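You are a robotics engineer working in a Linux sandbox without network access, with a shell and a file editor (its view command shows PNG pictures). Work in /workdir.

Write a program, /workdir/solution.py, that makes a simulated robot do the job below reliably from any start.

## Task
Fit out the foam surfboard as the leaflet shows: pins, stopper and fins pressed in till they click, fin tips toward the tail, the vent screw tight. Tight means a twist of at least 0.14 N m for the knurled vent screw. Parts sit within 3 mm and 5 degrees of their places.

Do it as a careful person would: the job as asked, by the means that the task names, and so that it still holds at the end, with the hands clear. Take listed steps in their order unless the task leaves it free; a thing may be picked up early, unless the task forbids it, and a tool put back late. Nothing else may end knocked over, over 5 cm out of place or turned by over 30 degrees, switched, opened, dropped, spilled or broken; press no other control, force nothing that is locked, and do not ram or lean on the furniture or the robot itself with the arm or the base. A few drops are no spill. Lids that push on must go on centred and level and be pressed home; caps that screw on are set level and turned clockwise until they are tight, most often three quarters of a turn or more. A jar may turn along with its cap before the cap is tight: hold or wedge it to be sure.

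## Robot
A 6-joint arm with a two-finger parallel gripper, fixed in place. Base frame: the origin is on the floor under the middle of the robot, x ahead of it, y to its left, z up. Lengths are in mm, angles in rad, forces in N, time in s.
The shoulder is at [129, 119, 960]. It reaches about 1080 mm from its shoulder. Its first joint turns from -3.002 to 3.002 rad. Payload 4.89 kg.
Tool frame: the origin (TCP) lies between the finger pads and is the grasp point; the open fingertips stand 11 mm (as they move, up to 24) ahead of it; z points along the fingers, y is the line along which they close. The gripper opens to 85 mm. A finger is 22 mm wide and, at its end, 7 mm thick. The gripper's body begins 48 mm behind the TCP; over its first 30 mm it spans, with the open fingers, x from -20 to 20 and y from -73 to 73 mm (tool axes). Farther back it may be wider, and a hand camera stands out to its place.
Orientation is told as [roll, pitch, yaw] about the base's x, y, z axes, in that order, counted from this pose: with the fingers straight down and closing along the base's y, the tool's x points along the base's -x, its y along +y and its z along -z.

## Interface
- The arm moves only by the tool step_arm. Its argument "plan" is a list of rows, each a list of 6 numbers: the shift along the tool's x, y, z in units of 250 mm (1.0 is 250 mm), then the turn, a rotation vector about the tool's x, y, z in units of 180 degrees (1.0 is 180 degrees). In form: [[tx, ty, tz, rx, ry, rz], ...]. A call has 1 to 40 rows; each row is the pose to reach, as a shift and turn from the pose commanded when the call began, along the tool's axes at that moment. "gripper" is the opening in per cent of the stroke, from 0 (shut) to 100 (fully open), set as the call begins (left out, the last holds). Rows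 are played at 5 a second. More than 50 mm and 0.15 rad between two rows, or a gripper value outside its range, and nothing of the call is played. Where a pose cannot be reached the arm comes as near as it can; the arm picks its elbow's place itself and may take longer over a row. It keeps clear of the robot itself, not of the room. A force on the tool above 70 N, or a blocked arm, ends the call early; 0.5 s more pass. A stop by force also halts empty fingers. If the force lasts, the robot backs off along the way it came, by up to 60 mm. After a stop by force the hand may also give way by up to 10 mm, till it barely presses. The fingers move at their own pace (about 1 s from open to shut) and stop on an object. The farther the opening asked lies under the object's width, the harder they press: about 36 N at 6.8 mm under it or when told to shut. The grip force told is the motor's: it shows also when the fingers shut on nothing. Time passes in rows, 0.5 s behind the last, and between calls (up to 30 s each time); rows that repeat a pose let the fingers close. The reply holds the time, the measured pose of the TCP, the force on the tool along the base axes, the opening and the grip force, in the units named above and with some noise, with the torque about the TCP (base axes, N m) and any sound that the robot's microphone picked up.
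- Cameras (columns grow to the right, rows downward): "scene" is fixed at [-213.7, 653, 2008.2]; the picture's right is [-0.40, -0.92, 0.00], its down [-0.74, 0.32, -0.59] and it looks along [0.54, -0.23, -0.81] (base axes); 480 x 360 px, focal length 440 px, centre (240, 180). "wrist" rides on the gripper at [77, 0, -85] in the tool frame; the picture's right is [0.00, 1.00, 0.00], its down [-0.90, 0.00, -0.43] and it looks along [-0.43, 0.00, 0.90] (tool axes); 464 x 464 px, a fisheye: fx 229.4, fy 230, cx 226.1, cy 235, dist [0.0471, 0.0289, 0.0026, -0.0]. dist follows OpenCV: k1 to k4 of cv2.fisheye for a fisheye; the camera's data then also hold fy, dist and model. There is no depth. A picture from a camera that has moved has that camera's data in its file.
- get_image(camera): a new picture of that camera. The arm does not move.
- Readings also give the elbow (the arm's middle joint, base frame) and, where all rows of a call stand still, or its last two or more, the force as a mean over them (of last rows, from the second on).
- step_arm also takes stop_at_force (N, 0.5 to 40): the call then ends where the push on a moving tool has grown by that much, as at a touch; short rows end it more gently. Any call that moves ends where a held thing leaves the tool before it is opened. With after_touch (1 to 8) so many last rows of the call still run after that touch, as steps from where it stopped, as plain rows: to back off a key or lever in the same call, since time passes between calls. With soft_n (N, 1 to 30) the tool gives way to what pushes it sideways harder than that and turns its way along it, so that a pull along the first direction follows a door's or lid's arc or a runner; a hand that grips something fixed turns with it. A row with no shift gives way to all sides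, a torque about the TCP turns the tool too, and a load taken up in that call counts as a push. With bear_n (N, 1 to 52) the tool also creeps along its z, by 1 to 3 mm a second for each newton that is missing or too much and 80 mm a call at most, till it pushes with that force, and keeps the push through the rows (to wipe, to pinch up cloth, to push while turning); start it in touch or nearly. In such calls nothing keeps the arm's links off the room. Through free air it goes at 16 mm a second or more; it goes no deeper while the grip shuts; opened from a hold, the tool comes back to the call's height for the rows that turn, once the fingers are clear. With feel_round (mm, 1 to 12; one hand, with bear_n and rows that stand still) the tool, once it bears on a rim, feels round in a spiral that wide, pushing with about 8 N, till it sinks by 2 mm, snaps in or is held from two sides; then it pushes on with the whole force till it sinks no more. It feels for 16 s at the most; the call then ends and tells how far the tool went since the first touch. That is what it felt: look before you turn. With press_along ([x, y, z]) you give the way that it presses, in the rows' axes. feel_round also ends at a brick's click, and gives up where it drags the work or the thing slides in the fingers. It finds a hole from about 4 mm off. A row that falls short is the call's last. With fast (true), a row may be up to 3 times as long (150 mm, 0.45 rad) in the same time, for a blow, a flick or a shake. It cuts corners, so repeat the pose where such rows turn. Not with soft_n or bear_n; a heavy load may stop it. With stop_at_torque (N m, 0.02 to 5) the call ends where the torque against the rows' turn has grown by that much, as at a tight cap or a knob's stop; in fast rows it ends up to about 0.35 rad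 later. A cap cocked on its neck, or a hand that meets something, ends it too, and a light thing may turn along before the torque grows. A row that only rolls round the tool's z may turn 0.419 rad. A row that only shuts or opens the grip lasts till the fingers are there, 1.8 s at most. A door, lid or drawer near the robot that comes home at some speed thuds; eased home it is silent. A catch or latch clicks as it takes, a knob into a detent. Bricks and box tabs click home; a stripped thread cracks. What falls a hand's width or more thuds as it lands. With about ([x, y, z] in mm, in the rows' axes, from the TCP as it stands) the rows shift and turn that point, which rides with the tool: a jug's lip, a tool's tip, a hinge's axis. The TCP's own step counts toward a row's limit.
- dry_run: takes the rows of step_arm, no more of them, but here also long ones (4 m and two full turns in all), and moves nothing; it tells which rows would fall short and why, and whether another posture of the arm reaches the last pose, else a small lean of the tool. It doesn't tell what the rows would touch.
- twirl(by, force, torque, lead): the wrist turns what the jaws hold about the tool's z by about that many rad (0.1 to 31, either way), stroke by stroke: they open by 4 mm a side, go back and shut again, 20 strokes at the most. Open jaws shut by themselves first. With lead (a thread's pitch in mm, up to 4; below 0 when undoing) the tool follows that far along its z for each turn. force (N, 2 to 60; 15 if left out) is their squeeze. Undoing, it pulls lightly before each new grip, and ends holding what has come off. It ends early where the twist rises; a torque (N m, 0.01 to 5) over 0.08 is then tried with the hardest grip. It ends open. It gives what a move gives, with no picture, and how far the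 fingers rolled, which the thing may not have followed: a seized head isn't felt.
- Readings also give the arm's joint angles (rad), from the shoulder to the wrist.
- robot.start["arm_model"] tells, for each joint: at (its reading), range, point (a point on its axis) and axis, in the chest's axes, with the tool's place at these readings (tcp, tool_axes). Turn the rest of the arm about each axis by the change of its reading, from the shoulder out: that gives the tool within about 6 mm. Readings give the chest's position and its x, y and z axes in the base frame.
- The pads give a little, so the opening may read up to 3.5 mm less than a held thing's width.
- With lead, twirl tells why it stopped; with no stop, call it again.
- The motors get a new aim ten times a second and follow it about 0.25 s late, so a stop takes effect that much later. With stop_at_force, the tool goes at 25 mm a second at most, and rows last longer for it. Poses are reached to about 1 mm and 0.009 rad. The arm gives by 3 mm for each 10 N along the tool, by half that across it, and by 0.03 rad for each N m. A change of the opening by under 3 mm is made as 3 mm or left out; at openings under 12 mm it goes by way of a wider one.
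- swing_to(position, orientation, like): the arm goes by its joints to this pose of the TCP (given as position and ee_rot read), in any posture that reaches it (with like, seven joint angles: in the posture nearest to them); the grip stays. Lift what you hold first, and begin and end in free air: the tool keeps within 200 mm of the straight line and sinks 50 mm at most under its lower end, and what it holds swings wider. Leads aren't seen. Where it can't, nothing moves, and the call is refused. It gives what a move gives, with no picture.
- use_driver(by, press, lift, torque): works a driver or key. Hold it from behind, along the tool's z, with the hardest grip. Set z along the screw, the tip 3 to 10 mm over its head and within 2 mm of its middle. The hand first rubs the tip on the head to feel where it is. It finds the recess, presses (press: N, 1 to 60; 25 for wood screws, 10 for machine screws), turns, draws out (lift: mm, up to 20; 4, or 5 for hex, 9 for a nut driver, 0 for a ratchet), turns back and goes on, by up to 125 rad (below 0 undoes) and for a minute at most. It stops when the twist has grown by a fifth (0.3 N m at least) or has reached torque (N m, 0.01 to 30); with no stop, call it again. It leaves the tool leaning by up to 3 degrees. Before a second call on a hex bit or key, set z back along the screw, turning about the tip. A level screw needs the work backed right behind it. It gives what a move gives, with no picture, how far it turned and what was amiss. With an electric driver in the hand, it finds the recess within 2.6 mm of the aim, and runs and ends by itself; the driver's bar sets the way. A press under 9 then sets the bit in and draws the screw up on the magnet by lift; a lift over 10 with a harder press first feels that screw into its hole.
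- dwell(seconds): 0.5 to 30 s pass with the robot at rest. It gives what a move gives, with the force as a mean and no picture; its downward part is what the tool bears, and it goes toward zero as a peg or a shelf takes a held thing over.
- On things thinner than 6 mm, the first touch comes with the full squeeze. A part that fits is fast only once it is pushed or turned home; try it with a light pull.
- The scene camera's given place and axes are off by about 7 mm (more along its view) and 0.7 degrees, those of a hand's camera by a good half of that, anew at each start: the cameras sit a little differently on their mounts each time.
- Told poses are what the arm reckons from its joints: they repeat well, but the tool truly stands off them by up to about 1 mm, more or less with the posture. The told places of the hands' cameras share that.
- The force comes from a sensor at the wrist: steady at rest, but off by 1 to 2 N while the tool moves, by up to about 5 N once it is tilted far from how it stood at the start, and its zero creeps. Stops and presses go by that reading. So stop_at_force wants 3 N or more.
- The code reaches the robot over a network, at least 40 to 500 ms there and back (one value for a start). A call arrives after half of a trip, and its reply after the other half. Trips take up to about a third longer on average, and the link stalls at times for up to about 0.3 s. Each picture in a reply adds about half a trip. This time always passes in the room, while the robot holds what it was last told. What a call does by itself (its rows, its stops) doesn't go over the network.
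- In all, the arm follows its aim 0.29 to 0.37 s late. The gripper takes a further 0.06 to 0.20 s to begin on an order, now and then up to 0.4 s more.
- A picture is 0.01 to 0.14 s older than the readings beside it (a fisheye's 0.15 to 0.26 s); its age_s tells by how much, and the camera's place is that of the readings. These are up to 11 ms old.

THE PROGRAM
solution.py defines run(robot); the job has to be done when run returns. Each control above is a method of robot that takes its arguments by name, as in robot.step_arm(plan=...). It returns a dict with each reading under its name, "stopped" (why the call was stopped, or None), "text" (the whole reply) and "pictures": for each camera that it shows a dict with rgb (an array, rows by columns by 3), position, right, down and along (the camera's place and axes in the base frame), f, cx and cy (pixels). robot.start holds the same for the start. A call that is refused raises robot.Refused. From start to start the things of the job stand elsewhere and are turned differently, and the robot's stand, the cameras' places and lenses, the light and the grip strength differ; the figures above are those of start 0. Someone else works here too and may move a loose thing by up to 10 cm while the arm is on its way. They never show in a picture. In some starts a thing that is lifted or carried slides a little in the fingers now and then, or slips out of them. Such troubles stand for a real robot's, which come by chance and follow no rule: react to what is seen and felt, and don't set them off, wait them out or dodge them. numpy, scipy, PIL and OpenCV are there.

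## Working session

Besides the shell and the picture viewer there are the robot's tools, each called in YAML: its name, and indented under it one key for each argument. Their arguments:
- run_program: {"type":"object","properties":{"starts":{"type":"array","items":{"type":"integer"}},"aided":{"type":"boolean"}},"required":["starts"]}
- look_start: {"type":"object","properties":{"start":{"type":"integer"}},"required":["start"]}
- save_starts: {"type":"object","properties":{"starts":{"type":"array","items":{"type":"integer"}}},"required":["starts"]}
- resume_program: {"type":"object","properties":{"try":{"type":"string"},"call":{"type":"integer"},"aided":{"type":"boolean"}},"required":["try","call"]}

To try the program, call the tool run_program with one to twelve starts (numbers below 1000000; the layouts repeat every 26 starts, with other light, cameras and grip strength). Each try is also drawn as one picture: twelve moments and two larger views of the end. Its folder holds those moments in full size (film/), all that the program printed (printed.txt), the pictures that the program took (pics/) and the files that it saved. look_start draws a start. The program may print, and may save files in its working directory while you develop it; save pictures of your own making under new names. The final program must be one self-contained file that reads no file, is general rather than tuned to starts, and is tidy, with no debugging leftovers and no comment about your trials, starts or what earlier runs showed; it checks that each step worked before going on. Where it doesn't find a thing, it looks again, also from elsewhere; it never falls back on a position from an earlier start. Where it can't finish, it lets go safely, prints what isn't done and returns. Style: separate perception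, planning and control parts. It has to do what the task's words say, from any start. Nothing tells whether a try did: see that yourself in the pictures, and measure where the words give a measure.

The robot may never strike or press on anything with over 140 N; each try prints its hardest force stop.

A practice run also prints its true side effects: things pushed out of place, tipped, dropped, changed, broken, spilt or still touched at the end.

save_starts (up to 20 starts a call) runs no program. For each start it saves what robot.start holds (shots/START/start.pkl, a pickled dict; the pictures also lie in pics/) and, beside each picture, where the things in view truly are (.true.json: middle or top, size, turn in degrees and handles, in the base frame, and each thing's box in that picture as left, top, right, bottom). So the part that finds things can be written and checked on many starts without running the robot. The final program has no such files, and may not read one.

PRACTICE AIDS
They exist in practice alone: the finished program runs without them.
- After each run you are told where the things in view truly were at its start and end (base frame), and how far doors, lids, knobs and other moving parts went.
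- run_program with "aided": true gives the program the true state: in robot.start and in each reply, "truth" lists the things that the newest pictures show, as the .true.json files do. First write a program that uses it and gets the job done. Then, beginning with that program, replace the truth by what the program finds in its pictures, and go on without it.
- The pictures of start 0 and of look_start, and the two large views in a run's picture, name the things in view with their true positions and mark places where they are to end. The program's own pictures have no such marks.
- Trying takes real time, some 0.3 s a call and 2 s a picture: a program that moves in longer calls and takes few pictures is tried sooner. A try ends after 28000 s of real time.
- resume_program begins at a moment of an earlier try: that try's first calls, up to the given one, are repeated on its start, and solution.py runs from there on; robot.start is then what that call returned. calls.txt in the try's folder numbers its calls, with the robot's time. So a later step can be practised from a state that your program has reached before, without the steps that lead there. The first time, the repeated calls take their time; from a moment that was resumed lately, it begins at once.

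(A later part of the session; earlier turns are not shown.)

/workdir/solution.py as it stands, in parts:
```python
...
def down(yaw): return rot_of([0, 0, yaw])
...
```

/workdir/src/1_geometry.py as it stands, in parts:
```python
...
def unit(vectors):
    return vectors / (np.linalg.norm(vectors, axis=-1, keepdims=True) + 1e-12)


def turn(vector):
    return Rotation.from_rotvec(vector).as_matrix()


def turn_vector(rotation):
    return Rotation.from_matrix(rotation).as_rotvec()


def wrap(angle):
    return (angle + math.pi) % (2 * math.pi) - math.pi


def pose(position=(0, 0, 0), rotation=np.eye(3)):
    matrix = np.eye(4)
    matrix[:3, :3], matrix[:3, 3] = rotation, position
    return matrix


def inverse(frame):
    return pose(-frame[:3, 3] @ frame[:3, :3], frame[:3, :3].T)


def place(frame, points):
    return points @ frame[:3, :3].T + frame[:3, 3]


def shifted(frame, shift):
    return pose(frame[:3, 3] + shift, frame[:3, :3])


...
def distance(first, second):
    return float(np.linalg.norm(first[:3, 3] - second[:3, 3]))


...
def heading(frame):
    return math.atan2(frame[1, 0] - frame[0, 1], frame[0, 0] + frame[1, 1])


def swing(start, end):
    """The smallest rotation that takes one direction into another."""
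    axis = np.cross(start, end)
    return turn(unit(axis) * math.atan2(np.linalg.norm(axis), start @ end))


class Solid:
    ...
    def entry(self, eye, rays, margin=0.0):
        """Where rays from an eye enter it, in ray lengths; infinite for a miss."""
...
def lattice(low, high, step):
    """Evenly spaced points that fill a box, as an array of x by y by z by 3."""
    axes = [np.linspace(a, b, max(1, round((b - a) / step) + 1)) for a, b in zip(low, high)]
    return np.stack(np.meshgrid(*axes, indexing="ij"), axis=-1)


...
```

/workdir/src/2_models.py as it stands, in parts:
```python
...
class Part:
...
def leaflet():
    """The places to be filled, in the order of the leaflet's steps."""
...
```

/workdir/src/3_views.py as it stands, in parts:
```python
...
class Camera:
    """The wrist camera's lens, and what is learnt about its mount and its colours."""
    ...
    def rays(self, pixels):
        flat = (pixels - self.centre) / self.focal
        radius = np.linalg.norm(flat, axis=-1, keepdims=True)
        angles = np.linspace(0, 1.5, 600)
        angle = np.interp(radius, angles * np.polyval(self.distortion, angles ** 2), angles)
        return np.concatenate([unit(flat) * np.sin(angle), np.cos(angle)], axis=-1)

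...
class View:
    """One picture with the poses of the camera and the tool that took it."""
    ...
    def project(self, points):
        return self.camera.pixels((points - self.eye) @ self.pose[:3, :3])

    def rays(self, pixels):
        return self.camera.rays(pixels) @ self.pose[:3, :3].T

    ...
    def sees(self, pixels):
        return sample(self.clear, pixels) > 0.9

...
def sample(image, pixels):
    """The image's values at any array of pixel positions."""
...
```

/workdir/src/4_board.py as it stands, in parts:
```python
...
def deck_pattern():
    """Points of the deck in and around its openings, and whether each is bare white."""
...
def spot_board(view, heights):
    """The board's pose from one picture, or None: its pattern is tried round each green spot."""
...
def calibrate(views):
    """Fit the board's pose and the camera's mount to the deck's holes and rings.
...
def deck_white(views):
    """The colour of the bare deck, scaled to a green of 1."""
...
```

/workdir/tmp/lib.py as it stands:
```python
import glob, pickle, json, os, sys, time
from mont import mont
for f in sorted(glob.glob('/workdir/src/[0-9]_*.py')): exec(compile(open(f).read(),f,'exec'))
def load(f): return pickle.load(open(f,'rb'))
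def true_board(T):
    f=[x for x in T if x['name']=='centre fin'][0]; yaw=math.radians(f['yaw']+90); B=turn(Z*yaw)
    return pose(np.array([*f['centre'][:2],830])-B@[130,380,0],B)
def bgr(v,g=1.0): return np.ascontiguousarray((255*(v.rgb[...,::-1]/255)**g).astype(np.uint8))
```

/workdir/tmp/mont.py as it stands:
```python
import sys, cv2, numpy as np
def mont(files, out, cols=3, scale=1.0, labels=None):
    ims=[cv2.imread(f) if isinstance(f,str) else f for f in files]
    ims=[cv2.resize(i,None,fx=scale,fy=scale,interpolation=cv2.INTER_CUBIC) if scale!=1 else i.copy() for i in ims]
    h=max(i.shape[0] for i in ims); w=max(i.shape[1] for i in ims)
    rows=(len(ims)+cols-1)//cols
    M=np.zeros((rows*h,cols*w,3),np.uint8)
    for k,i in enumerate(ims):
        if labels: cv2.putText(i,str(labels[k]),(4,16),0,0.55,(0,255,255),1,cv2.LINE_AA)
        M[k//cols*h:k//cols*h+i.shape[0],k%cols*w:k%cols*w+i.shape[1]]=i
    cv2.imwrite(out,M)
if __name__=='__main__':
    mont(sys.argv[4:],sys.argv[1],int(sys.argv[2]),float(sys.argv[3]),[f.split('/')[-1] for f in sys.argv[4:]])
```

```bash
cd /workdir/src && cat > 6_planning.py <<'E'
# =============================================================================
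# Planning
# =============================================================================

def upright(position, yaw=0.0):
    """A tool pose with the fingers straight down."""
    return pose(position, turn(Z * yaw) @ DOWN)


def aimed(target, away, yaw, tilt):
    """A tool pose `away` mm from a target that it points at, tilted by a rotation vector."""
    rotation = turn(tilt) @ turn(Z * yaw) @ DOWN
    return pose(np.asarray(target) - away * rotation[:, 2], rotation)


class Linkage:
    """Where the arm's wrist stands for a pose of the tool, and whether it gets there."""

    def __init__(self, model, chest):
        points, axes = np.array(model["point"]) + chest, np.array(model["axis"])
        tcp, side = np.array(model["tcp"]) + chest, axes[1]
        self.hub = points[0]
        self.offset = (tcp - points[0]) @ side
        self.length = (tcp - points[5]) @ axes[6]
        self.stub = (points[5] - tcp) @ axes[5]
        self.span = np.linalg.norm(np.cross(np.diff(points[[1, 3, 4]], axis=0), side), axis=1).sum()
        self.roll_limit = model["range"][-1][1]

    def wrist(self, tools):
        """The three wrist joints' centres and the last joint's angle, for an array of poses."""
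        along = tools[..., :3, 2]
        last = tools[..., :3, 3] - self.length * along
        out = last - self.hub
        radius = np.maximum(np.hypot(out[..., 0], out[..., 1]), abs(self.offset) + 1)
        azimuth = np.arctan2(out[..., 1], out[..., 0]) - np.arcsin(self.offset / radius)
        side = np.stack([-np.sin(azimuth), np.cos(azimuth), np.zeros_like(azimuth)], axis=-1)
        back = unit(np.cross(side, along))
        middle = last + self.stub * back
        across = tools[..., :3, 0]
        roll = np.arctan2((np.cross(back, across) * along).sum(axis=-1), (back * across).sum(axis=-1))
        return np.stack([last, middle, middle - self.offset * side], axis=-2), roll

    def stretch(self, tools):
        """How far the two long links must reach."""
        return np.linalg.norm(self.wrist(tools)[0][..., 2, :] - self.hub, axis=-1)

    def reaches(self, tools):
        stretch, roll = self.stretch(tools), self.wrist(tools)[1]
        return (stretch < self.span - 3) & (stretch > 260) & (np.abs(roll) < self.roll_limit - 0.08)

    def drawn_in(self, tool):
        """The pose, moved toward the robot as far as is needed to reach it."""
        inward = unit((self.hub - tool[:3, 3]) * (1, 1, 0))
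        while self.stretch(tool) > self.span - 6 and np.hypot(*(self.hub - tool[:3, 3])[:2]) > 300:
            tool = shifted(tool, 3 * inward)
        return tool

    def line(self, start, end, step, turn_step=0.13):
        """Poses on a straight way, turning the way round that the last joint allows."""
        tilts = [turn_vector(swing(-Z, tool[:3, 2])) for tool in (start, end)]
        yaws = [heading(pose(rotation=turn(-tilt) @ tool[:3, :3] @ DOWN))
                for tilt, tool in zip(tilts, (start, end))]
        rolls = self.wrist(np.array([start, end]))[1]
        spin = wrap(yaws[1] - yaws[0] + rolls[1] - rolls[0]) - (rolls[1] - rolls[0])
        angle = abs(spin) + np.linalg.norm(tilts[1] - tilts[0])
        count = max(1, math.ceil(distance(start, end) / step), math.ceil(angle / turn_step))
        return [pose((1 - share) * start[:3, 3] + share * end[:3, 3],
                     turn((1 - share) * tilts[0] + share * tilts[1]) @ turn(Z * (yaws[0] + share * spin)) @ DOWN)
                for share in np.arange(1, count + 1) / count]


E
cat > 7_control.py <<'E'
# =============================================================================
# Control
# =============================================================================

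class Mishap(Exception):
    """A step went wrong in a way that another attempt may mend."""


class Arm:
    """The robot's calls, with poses given in a frame of the caller's choice."""

    def __init__(self, robot):
        self.robot = robot
        self.frame = np.eye(4)
        self.camera = Camera(robot.start["pictures"]["wrist"])
        self.linkage = Linkage(robot.start["arm_model"], np.array(robot.start["chest position"]))
        self.reply = robot.start

    def change_frame(self, frame):
        """Work from now on in a frame that is given in the present one."""
        self.frame = self.frame @ frame
        self.linkage.hub = place(inverse(frame), self.linkage.hub)

    @property
    def tool(self):
        rotation = Rotation.from_euler("xyz", self.reply["ee_rot"]).as_matrix() @ DOWN
        return inverse(self.frame) @ pose(self.reply["position"], rotation)

    @property
    def opening(self):
        return float(np.clip(self.reply["gripper_width"], 0, FULL_OPENING))

    @property
    def force(self):
        return np.array(self.reply["wrist_force"]) @ self.frame[:3, :3]

    def heard(self, *sounds):
        lines = [line for line in self.reply["text"].splitlines() if "heard" in line]
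        return any(sound in line for line in lines for sound in sounds)

    def play(self, tools, opening=None, **options):
        """One call through the given poses. Gives why it stopped, or None."""
        steps = [inverse(self.tool) @ tool for tool in tools]
        plan = [[*(step[:3, 3] / 250).tolist(), *(turn_vector(step[:3, :3]) / math.pi).tolist()]
                for step in steps]
        if opening is not None:
            options["gripper"] = float(np.clip(100 * opening / FULL_OPENING, 0, 100))
        self.reply = self.robot.step_arm(plan=plan, **options)
        stopped = self.reply["stopped"]
        if stopped and "left the tool" in stopped:
            raise Mishap("the part slipped out of the fingers")
        return stopped

    def follow(self, tools, opening=None):
        """Move through free air."""
        for first in range(0, len(tools), 20):
            stopped = self.play(tools[first:first + 20], opening)
            if stopped:
                raise Mishap(f"the arm was stopped on its way ({stopped})")

    def go(self, tool, step=40.0, opening=None):
        self.follow(self.linkage.line(self.tool, tool, step), opening)

    def look(self):
        """A picture, taken once the arm has come to rest."""
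        self.reply = self.robot.dwell(seconds=0.5)
        picture = self.robot.get_image(camera="wrist")["pictures"]["wrist"]
        return View(self.camera, picture, self.frame, self.tool, self.opening)


E
cat > 8_job.py <<'E'
# =============================================================================
# The job
# =============================================================================

class Unfinished(Exception):
    """The job cannot be carried on."""


class Fitter:
    """Carries out the leaflet's steps and checks each of them."""

    def __init__(self, robot):
        self.arm = Arm(robot)
        self.seats = leaflet()

    def view_from(self, tool):
        self.arm.go(self.arm.linkage.drawn_in(tool))
        return self.arm.look()

    # ---- finding the board --------------------------------------------------

    def lookouts(self):
        """Views from on high: from where the arm stands, then along arcs round the robot."""
        yield self.arm.look()
        hub, start = self.arm.linkage.hub, self.arm.tool[:3, 3]
        height = max(start[2], hub[2] + 170)
        self.arm.go(upright((*start[:2], height), heading(self.arm.tool @ pose(rotation=DOWN))))
        for radius, azimuths in ((520, (0, 0.6, -0.6)), (640, (-0.9, -0.3, 0.3, 0.9)),
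                                 (520, (1.3, 0.6, 0, -0.6, -1.3))):
            for azimuth in azimuths:
                spot = hub + turn(Z * azimuth) @ (radius, 0, height - hub[2])
                yield self.view_from(upright(spot, azimuth))

    def find_board(self):
        arm = self.arm
        for view in self.lookouts():
            board = spot_board(view, np.arange(view.eye[2] - 620, view.eye[2] - 160, 12.0))
            if board is None:
                continue
            over = board @ upright((90, 0, 210))
            arm.go(shifted(arm.tool, Z * max(0, over[2, 3] - arm.tool[2, 3])))
            board = spot_board(self.view_from(over), board[2, 3] + np.arange(-48, 49, 8.0))
            if board is not None and self.measure_board(board):
                return
        raise Unfinished("the board was not found")

    def measure_board(self, guess):
        """Look at the deck from several sides, and take up the board's frame if it fits."""
        arm = self.arm
        arm.change_frame(guess)
        views = [self.view_from(aimed(*stand)) for stand in (
            ((150, 0, 0), 130, 0, (0, 0, 0)),
            ((150, 110, 0), 70, 0, (0, 0, 0)),
            ((60, 30, 0), 110, 1.5, (0.3, 0, 0)),
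            ((70, 0, 0), 110, 0, (0, -0.45, 0)),
            ((50, -20, 0), 70, 0, (0, 0, 0)),
            ((60, -30, 0), 110, -1.5, (-0.3, 0, 0)),
            ((150, -100, 0), 70, 0, (0, 0, 0)),
            ((110, 0, 0), 120, 0, (0, 0.35, 0)))]
        fit = calibrate(views)
        arm.go(arm.linkage.drawn_in(upright((60, 0, 200))))
        if fit is None:
            arm.change_frame(inverse(arm.frame))
            return False
        arm.camera.white = deck_white(views)
        arm.camera.mount = fit[1]
        arm.change_frame(fit[0])
        return True


E
cat > ../dev/log.py <<'E'

# ---- dev harness ----
import pickle, sys, time, traceback
LOG=[]; _f=open('log.txt','w')
def L(*a): print(*a,file=_f,flush=True)
_look=Arm.look
def look(self):
    v=_look(self); r=self.robot
    caller=' < '.join(f.name for f in traceback.extract_stack()[-2:-6:-1])
    LOG.append(dict(n=len(LOG),tag=caller,frame=self.frame.copy(),tool=v.tool,opening=v.opening,mount=self.camera.mount.copy(),white=self.camera.white.copy(),truth=TRUTH[0],clock=self.reply['clock']))
    L('look',len(LOG)-1,caller); return v
Arm.look=look
TRUTH=[None]
class Spy:
    def __init__(s,r): s.r=r; s.start=r.start; s.Refused=r.Refused; s.n=0
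    def __getattr__(s,name):
        def call(**k):
            rep=getattr(s.r,name)(**k); s.n+=1
            if 'truth' in rep: TRUTH[0]=rep['truth']
            if name not in('get_image',) and not (name=='dwell' and 'heard' not in rep['text']):
                keys=('clock','position','ee_rot','wrist_force','torque','gripper_width','grasp_force','joint','elbow','chest','stops so far')
                ex=' | '.join(l for l in rep['text'].split('\n') if not l.startswith(keys))
                A=ARM[0]; p=place(inverse(A.frame),np.array(rep.get('position',(0,0,0)))) if A else 0
                L(' #%d'%s.n,name,len(k.get('plan',[])),{a:(round(b,1) if isinstance(b,float) else b) for a,b in k.items() if a!='plan'} or '','t',rep.get('clock'),'p',np.round(p,1),'F',rep.get('wrist_force'),'w',rep.get('gripper_width'),ex[:260])
            return rep
        return call
ARM=[None]
_ai=Arm.__init__
def _init(self,robot): _ai(self,robot); ARM[0]=self
Arm.__init__=_init
def dump(): pickle.dump(LOG,open('views.pkl','wb'))
E
cat > ../dev/e3.py <<'E'
def run(robot):
    job=Fitter(Spy(robot)); arm=job.arm
    try:
        job.find_board()
        print(arm.frame[:3,3].round(2),round(math.degrees(heading(arm.frame)),2),arm.camera.mount[:3,3].round(1),arm.camera.white.round(2),len(LOG))
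        for side in (1,-1):
            for u,v in ((140,230),(140,390),(10,390),(10,230)): job.view_from(upright((u,side*v,200)))
        for p in [(-20,-250,20),(30,-340,20),(50,-265,-15),(105,-265,-15),(100,-300,10),(60,-240,60),(60,0,120),(-10,250,90),(-10,380,60),(-30,330,0),(-30,330,110),(150,200,110),(150,320,110),(150,440,110),(140,380,55),(140,260,55),(140,260,150)]:
            if p[1]==0: arm.go(upright(p)); continue
            job.view_from(upright(p))
    finally: dump()
E
cat > ../mk.sh <<'E'
#!/bin/bash
# mk.sh [extra files]: solution.py = src/* + extras
cd /workdir; cat src/[0-9]_*.py "$@" > solution.py; python3 -c "import ast;ast.parse(open('solution.py').read())" && wc -l solution.py
E
chmod +x ../mk.sh; cd ..; ./mk.sh dev/log.py dev/e3.py
```

```text
773 solution.py
```

run_program:
  starts: [0,2,14]
  aided: true

```text
start 0: the program ran to its end; ended at 120 s after 108 calls; force stops 0; side effects: none; picture: runs/013_start0/film.png
truly, at the start (base frame, mm): fin box middle [391.0, 549.0, 752.0], turned -36.0 degrees; fin box middle [336.0, 595.0, 752.0], turned -50.0 degrees; fin box middle [276.0, 650.0, 752.0], turned -42.0 degrees; push pin middle [732.0, 174.0, 765.0], turned -45.0 degrees; push pin middle [775.0, 132.0, 765.0], turned -45.0 degrees; push pin middle [768.0, 210.0, 765.0], turned -45.0 degrees; push pin middle [810.0, 167.0, 765.0], turned -45.0 degrees; push pin middle [803.0, 245.0, 765.0], turned -45.0 degrees; push pin middle [846.0, 203.0, 765.0], turned -45.0 degrees; knurled vent screw middle [842.0, 284.0, 769.0], turned -45.0 degrees; leash stopper middle [884.0, 241.0, 768.0], turned -45.0 degrees; centre fin middle [403.0, 757.0, 810.0], turned -45.0 degrees; side fin middle [446.0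, 715.0, 805.0], turned -45.0 degrees; side fin middle [488.0, 673.0, 805.0], turned -45.0 degrees
truly, at the end (base frame, mm): fin box middle [391.0, 549.0, 752.0], turned -36.0 degrees; fin box middle [336.0, 595.0, 752.0], turned -50.0 degrees; fin box middle [276.0, 650.0, 752.0], turned -42.0 degrees; push pin middle [803.0, 245.0, 765.0], turned -45.0 degrees; knurled vent screw middle [842.0, 284.0, 769.0], turned -45.0 degrees; leash stopper middle [884.0, 241.0, 768.0], turned -45.0 degrees; centre fin middle [403.0, 757.0, 810.0], turned -45.0 degrees; side fin middle [446.0, 715.0, 805.0], turned -45.0 degrees; side fin middle [488.0, 673.0, 805.0], turned -45.0 degrees
[580.24 396.2  830.96] 44.98 [ 2.7  4.2 -4.8] [1.13 1.   0.85] 11

start 2: the program ran to its end; ended at 114 s after 104 calls; force stops 0; side effects: none; picture: runs/013_start2/film.png
truly, at the start (base frame, mm): fin box middle [613.0, -130.0, 752.0], turned -93.0 degrees; fin box middle [549.0, -30.0, 752.0], turned -97.0 degrees; fin box middle [554.0, 51.0, 752.0], turned -82.0 degrees; push pin middle [541.0, -595.0, 765.0], turned -90.0 degrees; push pin middle [541.0, -655.0, 765.0], turned -90.0 degrees; push pin middle [591.0, -595.0, 765.0], turned -90.0 degrees; push pin middle [591.0, -655.0, 765.0], turned -90.0 degrees; push pin middle [641.0, -595.0, 765.0], turned -90.0 degrees; push pin middle [641.0, -655.0, 765.0], turned -90.0 degrees; knurled vent screw middle [696.0, -595.0, 769.0], turned -90.0 degrees; leash stopper middle [696.0, -655.0, 768.0], turned -90.0 degrees; centre fin middle [721.0, 50.0, 810.0], turned -90.0 degrees; side fin middle [721.0, -10.0, 805.0], turned -90.0 degrees; side fin middle [721.0, -70.0, 805.0], turned -90.0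 degrees
truly, at the end (base frame, mm): fin box middle [613.0, -130.0, 752.0], turned -93.0 degrees; fin box middle [549.0, -30.0, 752.0], turned -97.0 degrees; fin box middle [554.0, 51.0, 752.0], turned -82.0 degrees; push pin middle [541.0, -595.0, 765.0], turned -90.0 degrees; push pin middle [541.0, -655.0, 765.0], turned -90.0 degrees; push pin middle [591.0, -595.0, 765.0], turned -90.0 degrees; push pin middle [591.0, -655.0, 765.0], turned -90.0 degrees; push pin middle [641.0, -595.0, 765.0], turned -90.0 degrees; push pin middle [641.0, -655.0, 765.0], turned -90.0 degrees; knurled vent screw middle [696.0, -595.0, 769.0], turned -90.0 degrees; leash stopper middle [696.0, -655.0, 768.0], turned -90.0 degrees; centre fin middle [721.0, 50.0, 810.0], turned -90.0 degrees; side fin middle [721.0, -10.0, 805.0], turned -90.0 degrees; side fin middle [721.0, -70.0, 805.0], turned -90.0 degrees
[ 590.39 -331.44  831.81] -0.04 [-0.7  4.2 -2.4] [1.18 1.   0.83] 10

start 14: the program ran to its end; ended at 150 s after 104 calls; force stops 0; side effects: none; picture: runs/013_start14/film.png
truly, at the start (base frame, mm): fin box middle [582.0, -474.0, 752.0], turned -147.0 degrees; fin box middle [576.0, -345.0, 752.0], turned -145.0 degrees; fin box middle [658.0, -259.0, 752.0], turned -117.0 degrees; push pin middle [174.0, -733.0, 765.0], turned -135.0 degrees; push pin middle [132.0, -775.0, 765.0], turned -135.0 degrees; push pin middle [209.0, -768.0, 765.0], turned -135.0 degrees; push pin middle [167.0, -810.0, 765.0], turned -135.0 degrees; push pin middle [245.0, -803.0, 765.0], turned -135.0 degrees; push pin middle [202.0, -846.0, 765.0], turned -135.0 degrees; knurled vent screw middle [284.0, -842.0, 769.0], turned -135.0 degrees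; leash stopper middle [241.0, -885.0, 768.0], turned -135.0 degrees; centre fin middle [757.0, -404.0, 810.0], turned -135.0 degrees; side fin middle [715.0, -446.0, 805.0], turned -135.0 degrees; side fin middle [673.0, -488.0, 805.0], turned -135.0 degrees
truly, at the end (base frame, mm): fin box middle [582.0, -474.0, 752.0], turned -147.0 degrees; fin box middle [576.0, -345.0, 752.0], turned -145.0 degrees; fin box middle [658.0, -259.0, 752.0], turned -117.0 degrees; push pin middle [245.0, -803.0, 765.0], turned -135.0 degrees; knurled vent screw middle [284.0, -842.0, 769.0], turned -135.0 degrees; leash stopper middle [241.0, -885.0, 768.0], turned -135.0 degrees; centre fin middle [757.0, -404.0, 810.0], turned -135.0 degrees; side fin middle [715.0, -446.0, 805.0], turned -135.0 degrees; side fin middle [673.0, -488.0, 805.0], turned -135.0 degrees
[ 397.04 -579.07  830.24] -44.99 [-1.5 -2.6  3.9] [1.22 1.   0.85] 10
```

run_program:
  starts: [1,5,6,11,17,22,45]
  aided: true

```text
start 1: the program ran to its end; ended at 124 s after 104 calls; force stops 0; side effects: none; picture: runs/014_start1/film.png
truly, at the start (base frame, mm): fin box middle [414.0, 519.0, 752.0], turned -47.0 degrees; fin box middle [357.0, 568.0, 752.0], turned -42.0 degrees; fin box middle [288.0, 648.0, 752.0], turned -53.0 degrees; push pin middle [732.0, 174.0, 765.0], turned -45.0 degrees; push pin middle [775.0, 132.0, 765.0], turned -45.0 degrees; push pin middle [768.0, 210.0, 765.0], turned -45.0 degrees; push pin middle [810.0, 167.0, 765.0], turned -45.0 degrees; push pin middle [803.0, 245.0, 765.0], turned -45.0 degrees; push pin middle [846.0, 203.0, 765.0], turned -45.0 degrees; knurled vent screw middle [842.0, 284.0, 769.0], turned -45.0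 degrees; leash stopper middle [884.0, 241.0, 768.0], turned -45.0 degrees; centre fin middle [403.0, 757.0, 810.0], turned -45.0 degrees; side fin middle [446.0, 715.0, 805.0], turned -45.0 degrees; side fin middle [488.0, 673.0, 805.0], turned -45.0 degrees
truly, at the end (base frame, mm): fin box middle [414.0, 519.0, 752.0], turned -47.0 degrees; fin box middle [357.0, 568.0, 752.0], turned -42.0 degrees; fin box middle [288.0, 648.0, 752.0], turned -53.0 degrees; push pin middle [732.0, 174.0, 765.0], turned -45.0 degrees; push pin middle [775.0, 132.0, 765.0], turned -45.0 degrees; push pin middle [768.0, 210.0, 765.0], turned -45.0 degrees; push pin middle [810.0, 167.0, 765.0], turned -45.0 degrees; push pin middle [803.0, 245.0, 765.0], turned -45.0 degrees; push pin middle [846.0, 203.0, 765.0], turned -45.0 degrees; knurled vent screw middle [842.0, 284.0, 769.0], turned -45.0 degrees; leash stopper middle [884.0, 241.0, 768.0], turned -45.0 degrees; centre fin middle [403.0, 757.0, 810.0], turned -45.0 degrees; side fin middle [446.0, 715.0, 805.0], turned -45.0 degrees; side fin middle [488.0, 673.0, 805.0], turned -45.0 degrees
[579.74 397.11 829.87] 45.01 [3.4 2.8 0.7] [1.24 1.   0.85] 10

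start 5: the program ran to its end; ended at 124 s after 108 calls; force stops 0; side effects: none; picture: runs/014_start5/film.png
truly, at the start (base frame, mm): fin box middle [648.0, 69.0, 752.0], turned -81.0 degrees; fin box middle [660.0, 162.0, 752.0], turned -108.0 degrees; fin box middle [665.0, 246.0, 752.0], turned -85.0 degrees; push pin middle [641.0, -395.0, 765.0], turned -90.0 degrees; push pin middle [641.0, -455.0, 765.0], turned -90.0 degrees; push pin middle [691.0, -395.0, 765.0], turned -90.0 degrees; push pin middle [691.0, -455.0, 765.0], turned -90.0 degrees; push pin middle [741.0, -395.0, 765.0], turned -90.0 degrees; push pin middle [741.0, -455.0, 765.0], turned -90.0 degrees; knurled vent screw middle [796.0, -395.0, 769.0], turned -90.0 degrees; leash stopper middle [796.0, -455.0, 768.0], turned -90.0 degrees; centre fin middle [821.0, 250.0, 810.0], turned -90.0 degrees; side fin middle [821.0, 190.0, 805.0], turned -90.0 degrees; side fin middle [821.0, 130.0, 805.0], turned -90.0 degrees
truly, at the end (base frame, mm): fin box middle [648.0, 69.0, 752.0], turned -81.0 degrees; fin box middle [660.0, 162.0, 752.0], turned -108.0 degrees; fin box middle [665.0, 246.0, 752.0], turned -85.0 degrees; push pin middle [641.0, -395.0, 765.0], turned -90.0 degrees; push pin middle [641.0, -455.0, 765.0], turned -90.0 degrees; push pin middle [691.0, -395.0, 765.0], turned -90.0 degrees; push pin middle [691.0, -455.0, 765.0], turned -90.0 degrees; push pin middle [741.0, -395.0, 765.0], turned -90.0 degrees; push pin middle [741.0, -455.0, 765.0], turned -90.0 degrees; knurled vent screw middle [796.0, -395.0, 769.0], turned -90.0 degrees; leash stopper middle [796.0, -455.0, 768.0], turned -90.0 degrees; centre fin middle [821.0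, 250.0, 810.0], turned -90.0 degrees; side fin middle [821.0, 190.0, 805.0], turned -90.0 degrees; side fin middle [821.0, 130.0, 805.0], turned -90.0 degrees
[ 691.2  -131.03  831.16] 0.04 [-2.1  0.7  4.3] [1.12 1.   0.9 ] 11

start 6: the program ran to its end; ended at 133 s after 104 calls; force stops 0; side effects: none; picture: runs/014_start6/film.png
truly, at the start (base frame, mm): fin box middle [486.0, 445.0, 752.0], turned -44.0 degrees; fin box middle [357.0, 421.0, 752.0], turned -52.0 degrees; fin box middle [276.0, 492.0, 752.0], turned -13.0 degrees; push pin middle [733.0, 33.0, 765.0], turned -45.0 degrees; push pin middle [775.0, -10.0, 765.0], turned -45.0 degrees; push pin middle [768.0, 68.0, 765.0], turned -45.0 degrees; push pin middle [810.0, 25.0, 765.0], turned -45.0 degrees; push pin middle [846.0, 61.0, 765.0], turned -45.0 degrees; leash stopper middle [885.0, 100.0, 768.0], turned -45.0 degrees; centre fin middle [404.0, 616.0, 810.0], turned -45.0 degrees; side fin middle [446.0, 573.0, 805.0], turned -45.0 degrees; side fin middle [489.0, 531.0, 805.0], turned -45.0 degrees
truly, at the end (base frame, mm): fin box middle [486.0, 445.0, 752.0], turned -44.0 degrees; fin box middle [357.0, 421.0, 752.0], turned -52.0 degrees; fin box middle [276.0, 492.0, 752.0], turned -13.0 degrees; push pin middle [803.0, 103.0, 765.0], turned -45.0 degrees; knurled vent screw middle [842.0, 142.0, 769.0], turned -45.0 degrees; leash stopper middle [885.0, 100.0, 768.0], turned -45.0 degrees; centre fin middle [404.0, 616.0, 810.0], turned -45.0 degrees; side fin middle [446.0, 573.0, 805.0], turned -45.0 degrees; side fin middle [489.0, 531.0, 805.0], turned -45.0 degrees
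[579.86 255.99 830.38] 45.04 [5.  2.3 2.9] [1.11 1.   0.89] 10

start 11: the program ran to its end; ended at 132 s after 104 calls; force stops 0; side effects: none; picture: runs/014_start11/film.png
truly, at the start (base frame, mm): fin box middle [675.0, 55.0, 752.0], turned -88.0 degrees; fin box middle [650.0, 132.0, 752.0], turned -79.0 degrees; fin box middle [644.0, 231.0, 752.0], turned -88.0 degrees; push pin middle [641.0, -395.0, 765.0], turned -90.0 degrees; push pin middle [641.0, -455.0, 765.0], turned -90.0 degrees; push pin middle [691.0, -395.0, 765.0], turned -90.0 degrees; push pin middle [691.0, -455.0, 765.0], turned -90.0 degrees; push pin middle [741.0, -395.0, 765.0], turned -90.0 degrees; push pin middle [741.0, -455.0, 765.0], turned -90.0 degrees; knurled vent screw middle [796.0, -395.0, 769.0], turned -90.0 degrees; leash stopper middle [796.0, -455.0, 768.0], turned -90.0 degrees; centre fin middle [821.0, 250.0, 810.0], turned -90.0 degrees; side fin middle [821.0, 190.0, 805.0], turned -90.0 degrees; side fin middle [821.0, 130.0, 805.0], turned -90.0 degrees
truly, at the end (base frame, mm): fin box middle [675.0, 55.0, 752.0], turned -88.0 degrees; fin box middle [650.0, 132.0, 752.0], turned -79.0 degrees; fin box middle [644.0, 231.0, 752.0], turned -88.0 degrees; push pin middle [641.0, -395.0, 765.0], turned -90.0 degrees; push pin middle [641.0, -455.0, 765.0], turned -90.0 degrees; push pin middle [691.0, -395.0, 765.0], turned -90.0 degrees; push pin middle [691.0, -455.0, 765.0], turned -90.0 degrees; push pin middle [741.0, -395.0, 765.0], turned -90.0 degrees; push pin middle [741.0, -455.0, 765.0], turned -90.0 degrees; knurled vent screw middle [796.0, -395.0, 769.0], turned -90.0 degrees; leash stopper middle [796.0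, -455.0, 768.0], turned -90.0 degrees; centre fin middle [821.0, 250.0, 810.0], turned -90.0 degrees; side fin middle [821.0, 190.0, 805.0], turned -90.0 degrees; side fin middle [821.0, 130.0, 805.0], turned -90.0 degrees
[ 692.11 -129.58  830.86] -0.02 [2.6 0.3 3.2] [1.14 1.   0.85] 10

start 17: the program ran to its end; ended at 112 s after 104 calls; force stops 0; side effects: none; picture: runs/014_start17/film.png
truly, at the start (base frame, mm): fin box middle [515.0, -32.0, 752.0], turned -90.0 degrees; fin box middle [440.0, 70.0, 752.0], turned -90.0 degrees; fin box middle [455.0, 151.0, 752.0], turned -69.0 degrees; push pin middle [441.0, -495.0, 765.0], turned -90.0 degrees; push pin middle [441.0, -555.0, 765.0], turned -90.0 degrees; push pin middle [491.0, -495.0, 765.0], turned -90.0 degrees; push pin middle [491.0, -555.0, 765.0], turned -90.0 degrees; push pin middle [541.0, -495.0, 765.0], turned -90.0 degrees; push pin middle [541.0, -555.0, 765.0], turned -90.0 degrees; knurled vent screw middle [596.0, -495.0, 769.0], turned -90.0 degrees; leash stopper middle [596.0, -555.0, 768.0], turned -90.0 degrees; centre fin middle [621.0, 150.0, 810.0], turned -90.0 degrees; side fin middle [621.0, 90.0, 805.0], turned -90.0 degrees; side fin middle [621.0, 30.0, 805.0], turned -90.0 degrees
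truly, at the end (base frame, mm): fin box middle [515.0, -32.0, 752.0], turned -90.0 degrees; fin box middle [440.0, 70.0, 752.0], turned -90.0 degrees; fin box middle [455.0, 151.0, 752.0], turned -69.0 degrees; push pin middle [441.0, -495.0, 765.0], turned -90.0 degrees; push pin middle [441.0, -555.0, 765.0], turned -90.0 degrees; push pin middle [491.0, -495.0, 765.0], turned -90.0 degrees; push pin middle [491.0, -555.0, 765.0], turned -90.0 degrees; push pin middle [541.0, -495.0, 765.0], turned -90.0 degrees; push pin middle [541.0, -555.0, 765.0], turned -90.0 degrees; knurled vent screw middle [596.0, -495.0, 769.0], turned -90.0 degrees; leash stopper middle [596.0, -555.0, 768.0], turned -90.0 degrees; centre fin middle [621.0, 150.0, 810.0], turned -90.0 degrees; side fin middle [621.0, 90.0, 805.0], turned -90.0 degrees; side fin middle [621.0, 30.0, 805.0], turned -90.0 degrees
[ 490.68 -230.29  831.05] -0.04 [-0.   0.8  1.8] [1.16 1.   0.88] 10

start 22: the program ran to its end; ended at 116 s after 108 calls; force stops 0; side effects: none; picture: runs/014_start22/film.png
truly, at the start (base frame, mm): fin box middle [378.0, 530.0, 752.0], turned -43.0 degrees; fin box middle [333.0, 572.0, 752.0], turned -46.0 degrees; fin box middle [265.0, 647.0, 752.0], turned -61.0 degrees; push pin middle [733.0, 174.0, 765.0], turned -45.0 degrees; push pin middle [775.0, 132.0, 765.0], turned -45.0 degrees; push pin middle [768.0, 209.0, 765.0], turned -45.0 degrees; push pin middle [810.0, 167.0, 765.0], turned -45.0 degrees; push pin middle [803.0, 245.0, 765.0], turned -45.0 degrees; push pin middle [846.0, 202.0, 765.0], turned -45.0 degrees; knurled vent screw middle [842.0, 284.0, 769.0], turned -45.0 degrees; leash stopper middle [885.0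, 241.0, 768.0], turned -45.0 degrees; centre fin middle [404.0, 757.0, 810.0], turned -45.0 degrees; side fin middle [446.0, 715.0, 805.0], turned -45.0 degrees; side fin middle [489.0, 672.0, 805.0], turned -45.0 degrees
truly, at the end (base frame, mm): fin box middle [378.0, 530.0, 752.0], turned -43.0 degrees; fin box middle [333.0, 572.0, 752.0], turned -46.0 degrees; fin box middle [265.0, 647.0, 752.0], turned -61.0 degrees; push pin middle [803.0, 245.0, 765.0], turned -45.0 degrees; knurled vent screw middle [842.0, 284.0, 769.0], turned -45.0 degrees; leash stopper middle [885.0, 241.0, 768.0], turned -45.0 degrees; centre fin middle [404.0, 757.0, 810.0], turned -45.0 degrees; side fin middle [446.0, 715.0, 805.0], turned -45.0 degrees; side fin middle [489.0, 672.0, 805.0], turned -45.0 degrees
[580.82 395.9  830.68] 45.07 [-2.5  3.5  2.3] [1.19 1.   0.83] 11

start 45: the program ran to its end; ended at 119 s after 104 calls; force stops 0; side effects: none; picture: runs/014_start45/film.png
truly, at the start (base frame, mm): fin box middle [717.0, 72.0, 752.0], turned -101.0 degrees; fin box middle [667.0, 142.0, 752.0], turned -93.0 degrees; fin box middle [645.0, 243.0, 752.0], turned -91.0 degrees; push pin middle [641.0, -395.0, 765.0], turned -90.0 degrees; push pin middle [641.0, -455.0, 765.0], turned -90.0 degrees; push pin middle [691.0, -395.0, 765.0], turned -90.0 degrees; push pin middle [691.0, -455.0, 765.0], turned -90.0 degrees; push pin middle [741.0, -395.0, 765.0], turned -90.0 degrees; push pin middle [741.0, -455.0, 765.0], turned -90.0 degrees; knurled vent screw middle [796.0, -395.0, 769.0], turned -90.0 degrees; leash stopper middle [796.0, -455.0, 768.0], turned -90.0 degrees; centre fin middle [821.0, 250.0, 810.0], turned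 -90.0 degrees; side fin middle [821.0, 190.0, 805.0], turned -90.0 degrees; side fin middle [821.0, 130.0, 805.0], turned -90.0 degrees
truly, at the end (base frame, mm): fin box middle [717.0, 72.0, 752.0], turned -101.0 degrees; fin box middle [667.0, 142.0, 752.0], turned -93.0 degrees; fin box middle [645.0, 243.0, 752.0], turned -91.0 degrees; push pin middle [641.0, -395.0, 765.0], turned -90.0 degrees; push pin middle [641.0, -455.0, 765.0], turned -90.0 degrees; push pin middle [691.0, -395.0, 765.0], turned -90.0 degrees; push pin middle [691.0, -455.0, 765.0], turned -90.0 degrees; push pin middle [741.0, -395.0, 765.0], turned -90.0 degrees; push pin middle [741.0, -455.0, 765.0], turned -90.0 degrees; knurled vent screw middle [796.0, -395.0, 769.0], turned -90.0 degrees; leash stopper middle [796.0, -455.0, 768.0], turned -90.0 degrees; centre fin middle [821.0, 250.0, 810.0], turned -90.0 degrees; side fin middle [821.0, 190.0, 805.0], turned -90.0 degrees; side fin middle [821.0, 130.0, 805.0], turned -90.0 degrees
[ 691.09 -129.65  830.41] -0.01 [-0.2  1.6 -2. ] [1.11 1.   0.87] 10
```

```bash
cd /workdir/tmp && cat >> lib.py <<'E'
def views_of(run):
    d=run if os.path.isdir(run) else '/workdir/runs/'+run
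    M=load(d+'/views.pkl'); F=sorted(glob.glob(d+'/pics/*_wrist.png'),key=lambda f:int(os.path.basename(f).split('_')[0]))[1:]
    F=F[len(F)-len(M):]; V=[]
    for m,f in zip(M,F):
        p={k:(np.array(x) if isinstance(x,list) else x) for k,x in json.load(open(f[:-3]+'json')).items()}; p['rgb']=cv2.imread(f)[...,::-1]
        cam=Camera(p); cam.mount=m['mount']; cam.white=m['white']
        v=View(cam,p,m['frame'],m['tool'],m['opening']); v.meta=m; V.append(v)
    return V
KIND={'fin box':(BOX,-4),'push pin':(PIN,-3.5),'knurled vent screw':(VENT,1),'leash stopper':(STOPPER,0),'side fin':(SIDE_FIN,42.5),'centre fin':(CENTRE_FIN,47.5)}
def true_parts(v,truth=None):
    out=[]
    for x in truth or v.meta['truth']:
        if x['name'] not in KIND: continue
        k,dz=KIND[x['name']]; T=pose(x['centre'],turn(Z*math.radians(x['yaw']+90)))@pose((10.5 if k.form=='fin' else 0,0,-dz))
        p=Part(k,inverse(v.meta['frame'])@T); p.tilt=x['tilt']; out.append(p)
    return out
E
cat > v1.py <<'E'
from lib import *
ims=[]
for r in ['014_start1','014_start11','013_start14','014_start5']:
    V=views_of(r)[-24:]
    ims+=[bgr(V[i])[:340] for i in (1,7,11,16,20)]
mont(ims,'m1.png',5,0.84)
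E
python3 v1.py
```

```text
(no output)
```

View /workdir/tmp/m1.png

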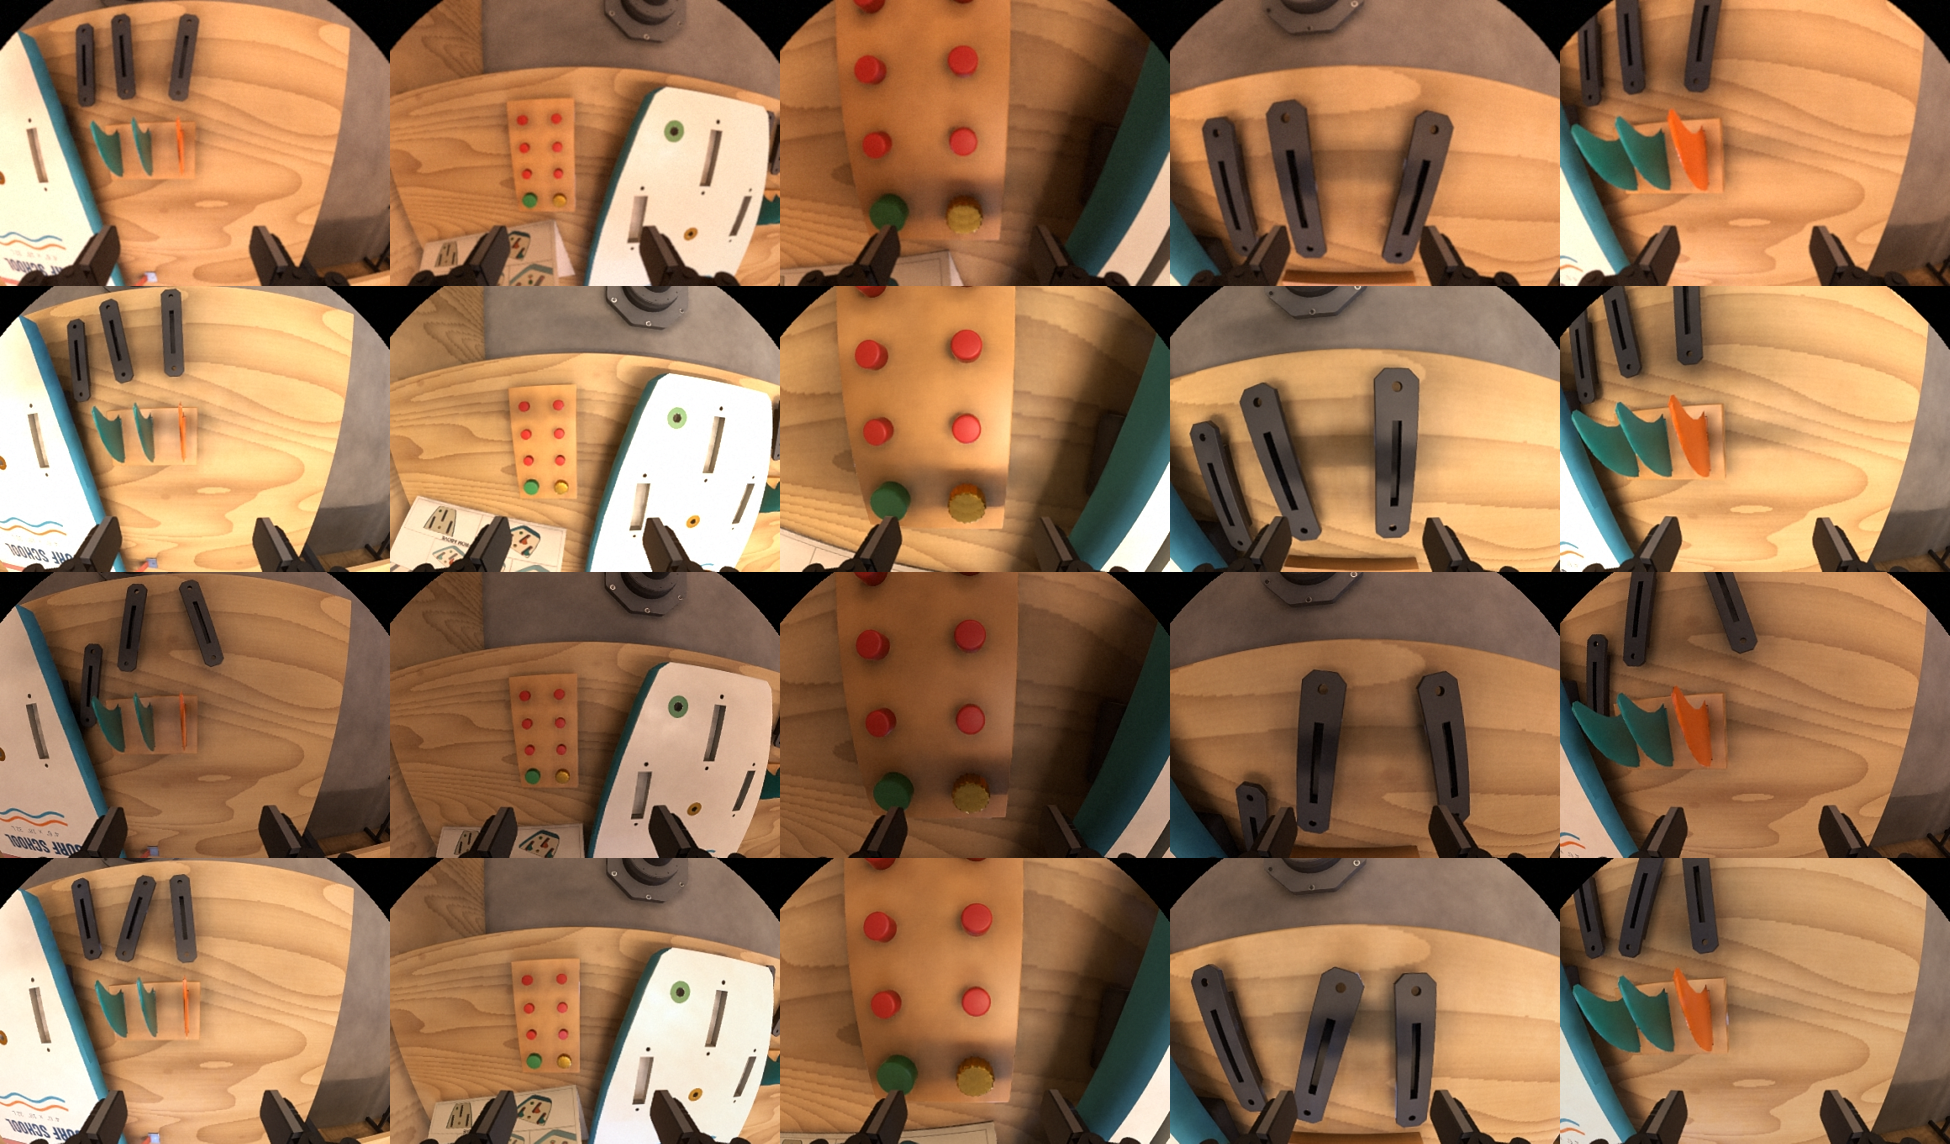

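```bash
cd /workdir/tmp && cat >> lib.py <<'E'
RUNS=['013_start0','013_start2','013_start14']+['014_start%d'%i for i in (1,5,6,11,17,22,45)]
def all_true(V):
    P=[]
    for v in V[-24:]:
        for p in true_parts(v):
            if not any(distance(p.pose,q.pose)<10 for q in P): P.append(p)
    return P
E
cat > c1.py <<'E'
from lib import *
C={}
for r in RUNS:
    V=views_of(r); P=all_true(V); pts,bare=deck_pattern()
    lev=np.median(np.concatenate([sample(v.rgb,v.project(pts[bare]))[v.sees(v.project(pts[bare]))][:,1] for v in V[-32:-24]])); print(r,lev,end='; ')
    for v in V[-24:]:
        px=lattice((3,3),(460,330),3).reshape(-1,2); px=px[v.sees(px)]; rays=v.rays(px)
        col=sample(cv2.GaussianBlur(v.rgb,(0,0),0.8),px)/v.camera.white
        E=np.array([np.min([s.entry(v.eye,rays,-(2.5 if p.kind.form!='fin' else 1.5)) for s in p.solids],axis=0) for p in P]+[BOARD.entry(v.eye,rays,-3)])
        N=np.min([s.entry(v.eye,rays,5) for p in P for s in p.solids]+[BOARD.entry(v.eye,rays,5)],axis=0)
        who=E.argmin(0); hit=np.isfinite(E.min(0)); pt=v.eye+rays*((-90-v.eye[2])/rays[:,2])[:,None]
        col=np.column_stack([col,np.full(len(col),lev)])
        for i,p in enumerate(P): C.setdefault(p.kind.colour,[]).append(col[hit&(who==i)])
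        C.setdefault('board',[]).append(col[hit&(who==len(P))][::5])
        C.setdefault('wood',[]).append(col[np.isinf(N)&(pt[:,0]>-120)&(pt[:,0]<170)&(abs(pt[:,1])<480)][::3])
C={k:np.vstack(x) for k,x in C.items()}; pickle.dump(C,open('cols.pkl','wb'))
K=dict(wood=(150,150,150),board=(255,255,255),black=(255,80,255),red=(0,0,255),brass=(0,255,255),green=(0,255,0),teal=(255,255,0),orange=(0,140,255))
A=np.zeros((800,900,3),np.uint8); B=A.copy()
for k,c in K.items():
    x=C[k]; x=x[np.random.permutation(len(x))[:30000 if k=='wood' else 4000]]; l=np.log(x[:,:3]+8)
    a,b,s=l[:,0]-l[:,1],l[:,1]-l[:,2],np.log((x[:,:3].max(1)+8)/x[:,3])
    A[np.clip(600-b*400,0,799).astype(int),np.clip(400+a*350,0,899).astype(int)]=c
    B[np.clip(100-s*230,0,799).astype(int),np.clip(300+(a+b)*300,0,899).astype(int)]=c
for t in np.arange(-1,1.5,.25):
    cv2.putText(A,'%.2f'%t,(int(400+t*350)-15,790),0,.4,(255,255,255)); cv2.putText(A,'%.2f'%t,(0,int(600-t*400)+4),0,.4,(255,255,255))
    cv2.putText(B,'%.2f'%t,(int(300+t*300)-15,790),0,.4,(255,255,255)); cv2.putText(B,'%.2f'%(t-1.5),(0,int(100-(t-1.5)*230)+4),0,.4,(255,255,255))
mont([A,B],'m1.png',2)
E
python3 c1.py
```

```text
013_start0 195.0127; 013_start2 232.0; 013_start14 157.83398; 014_start1 222.32324; 014_start5 223.65771; 014_start6 238.59668; 014_start11 253.1875; 014_start17 229.19385; 014_start22 218.58594; 014_start45 213.64062; 
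```

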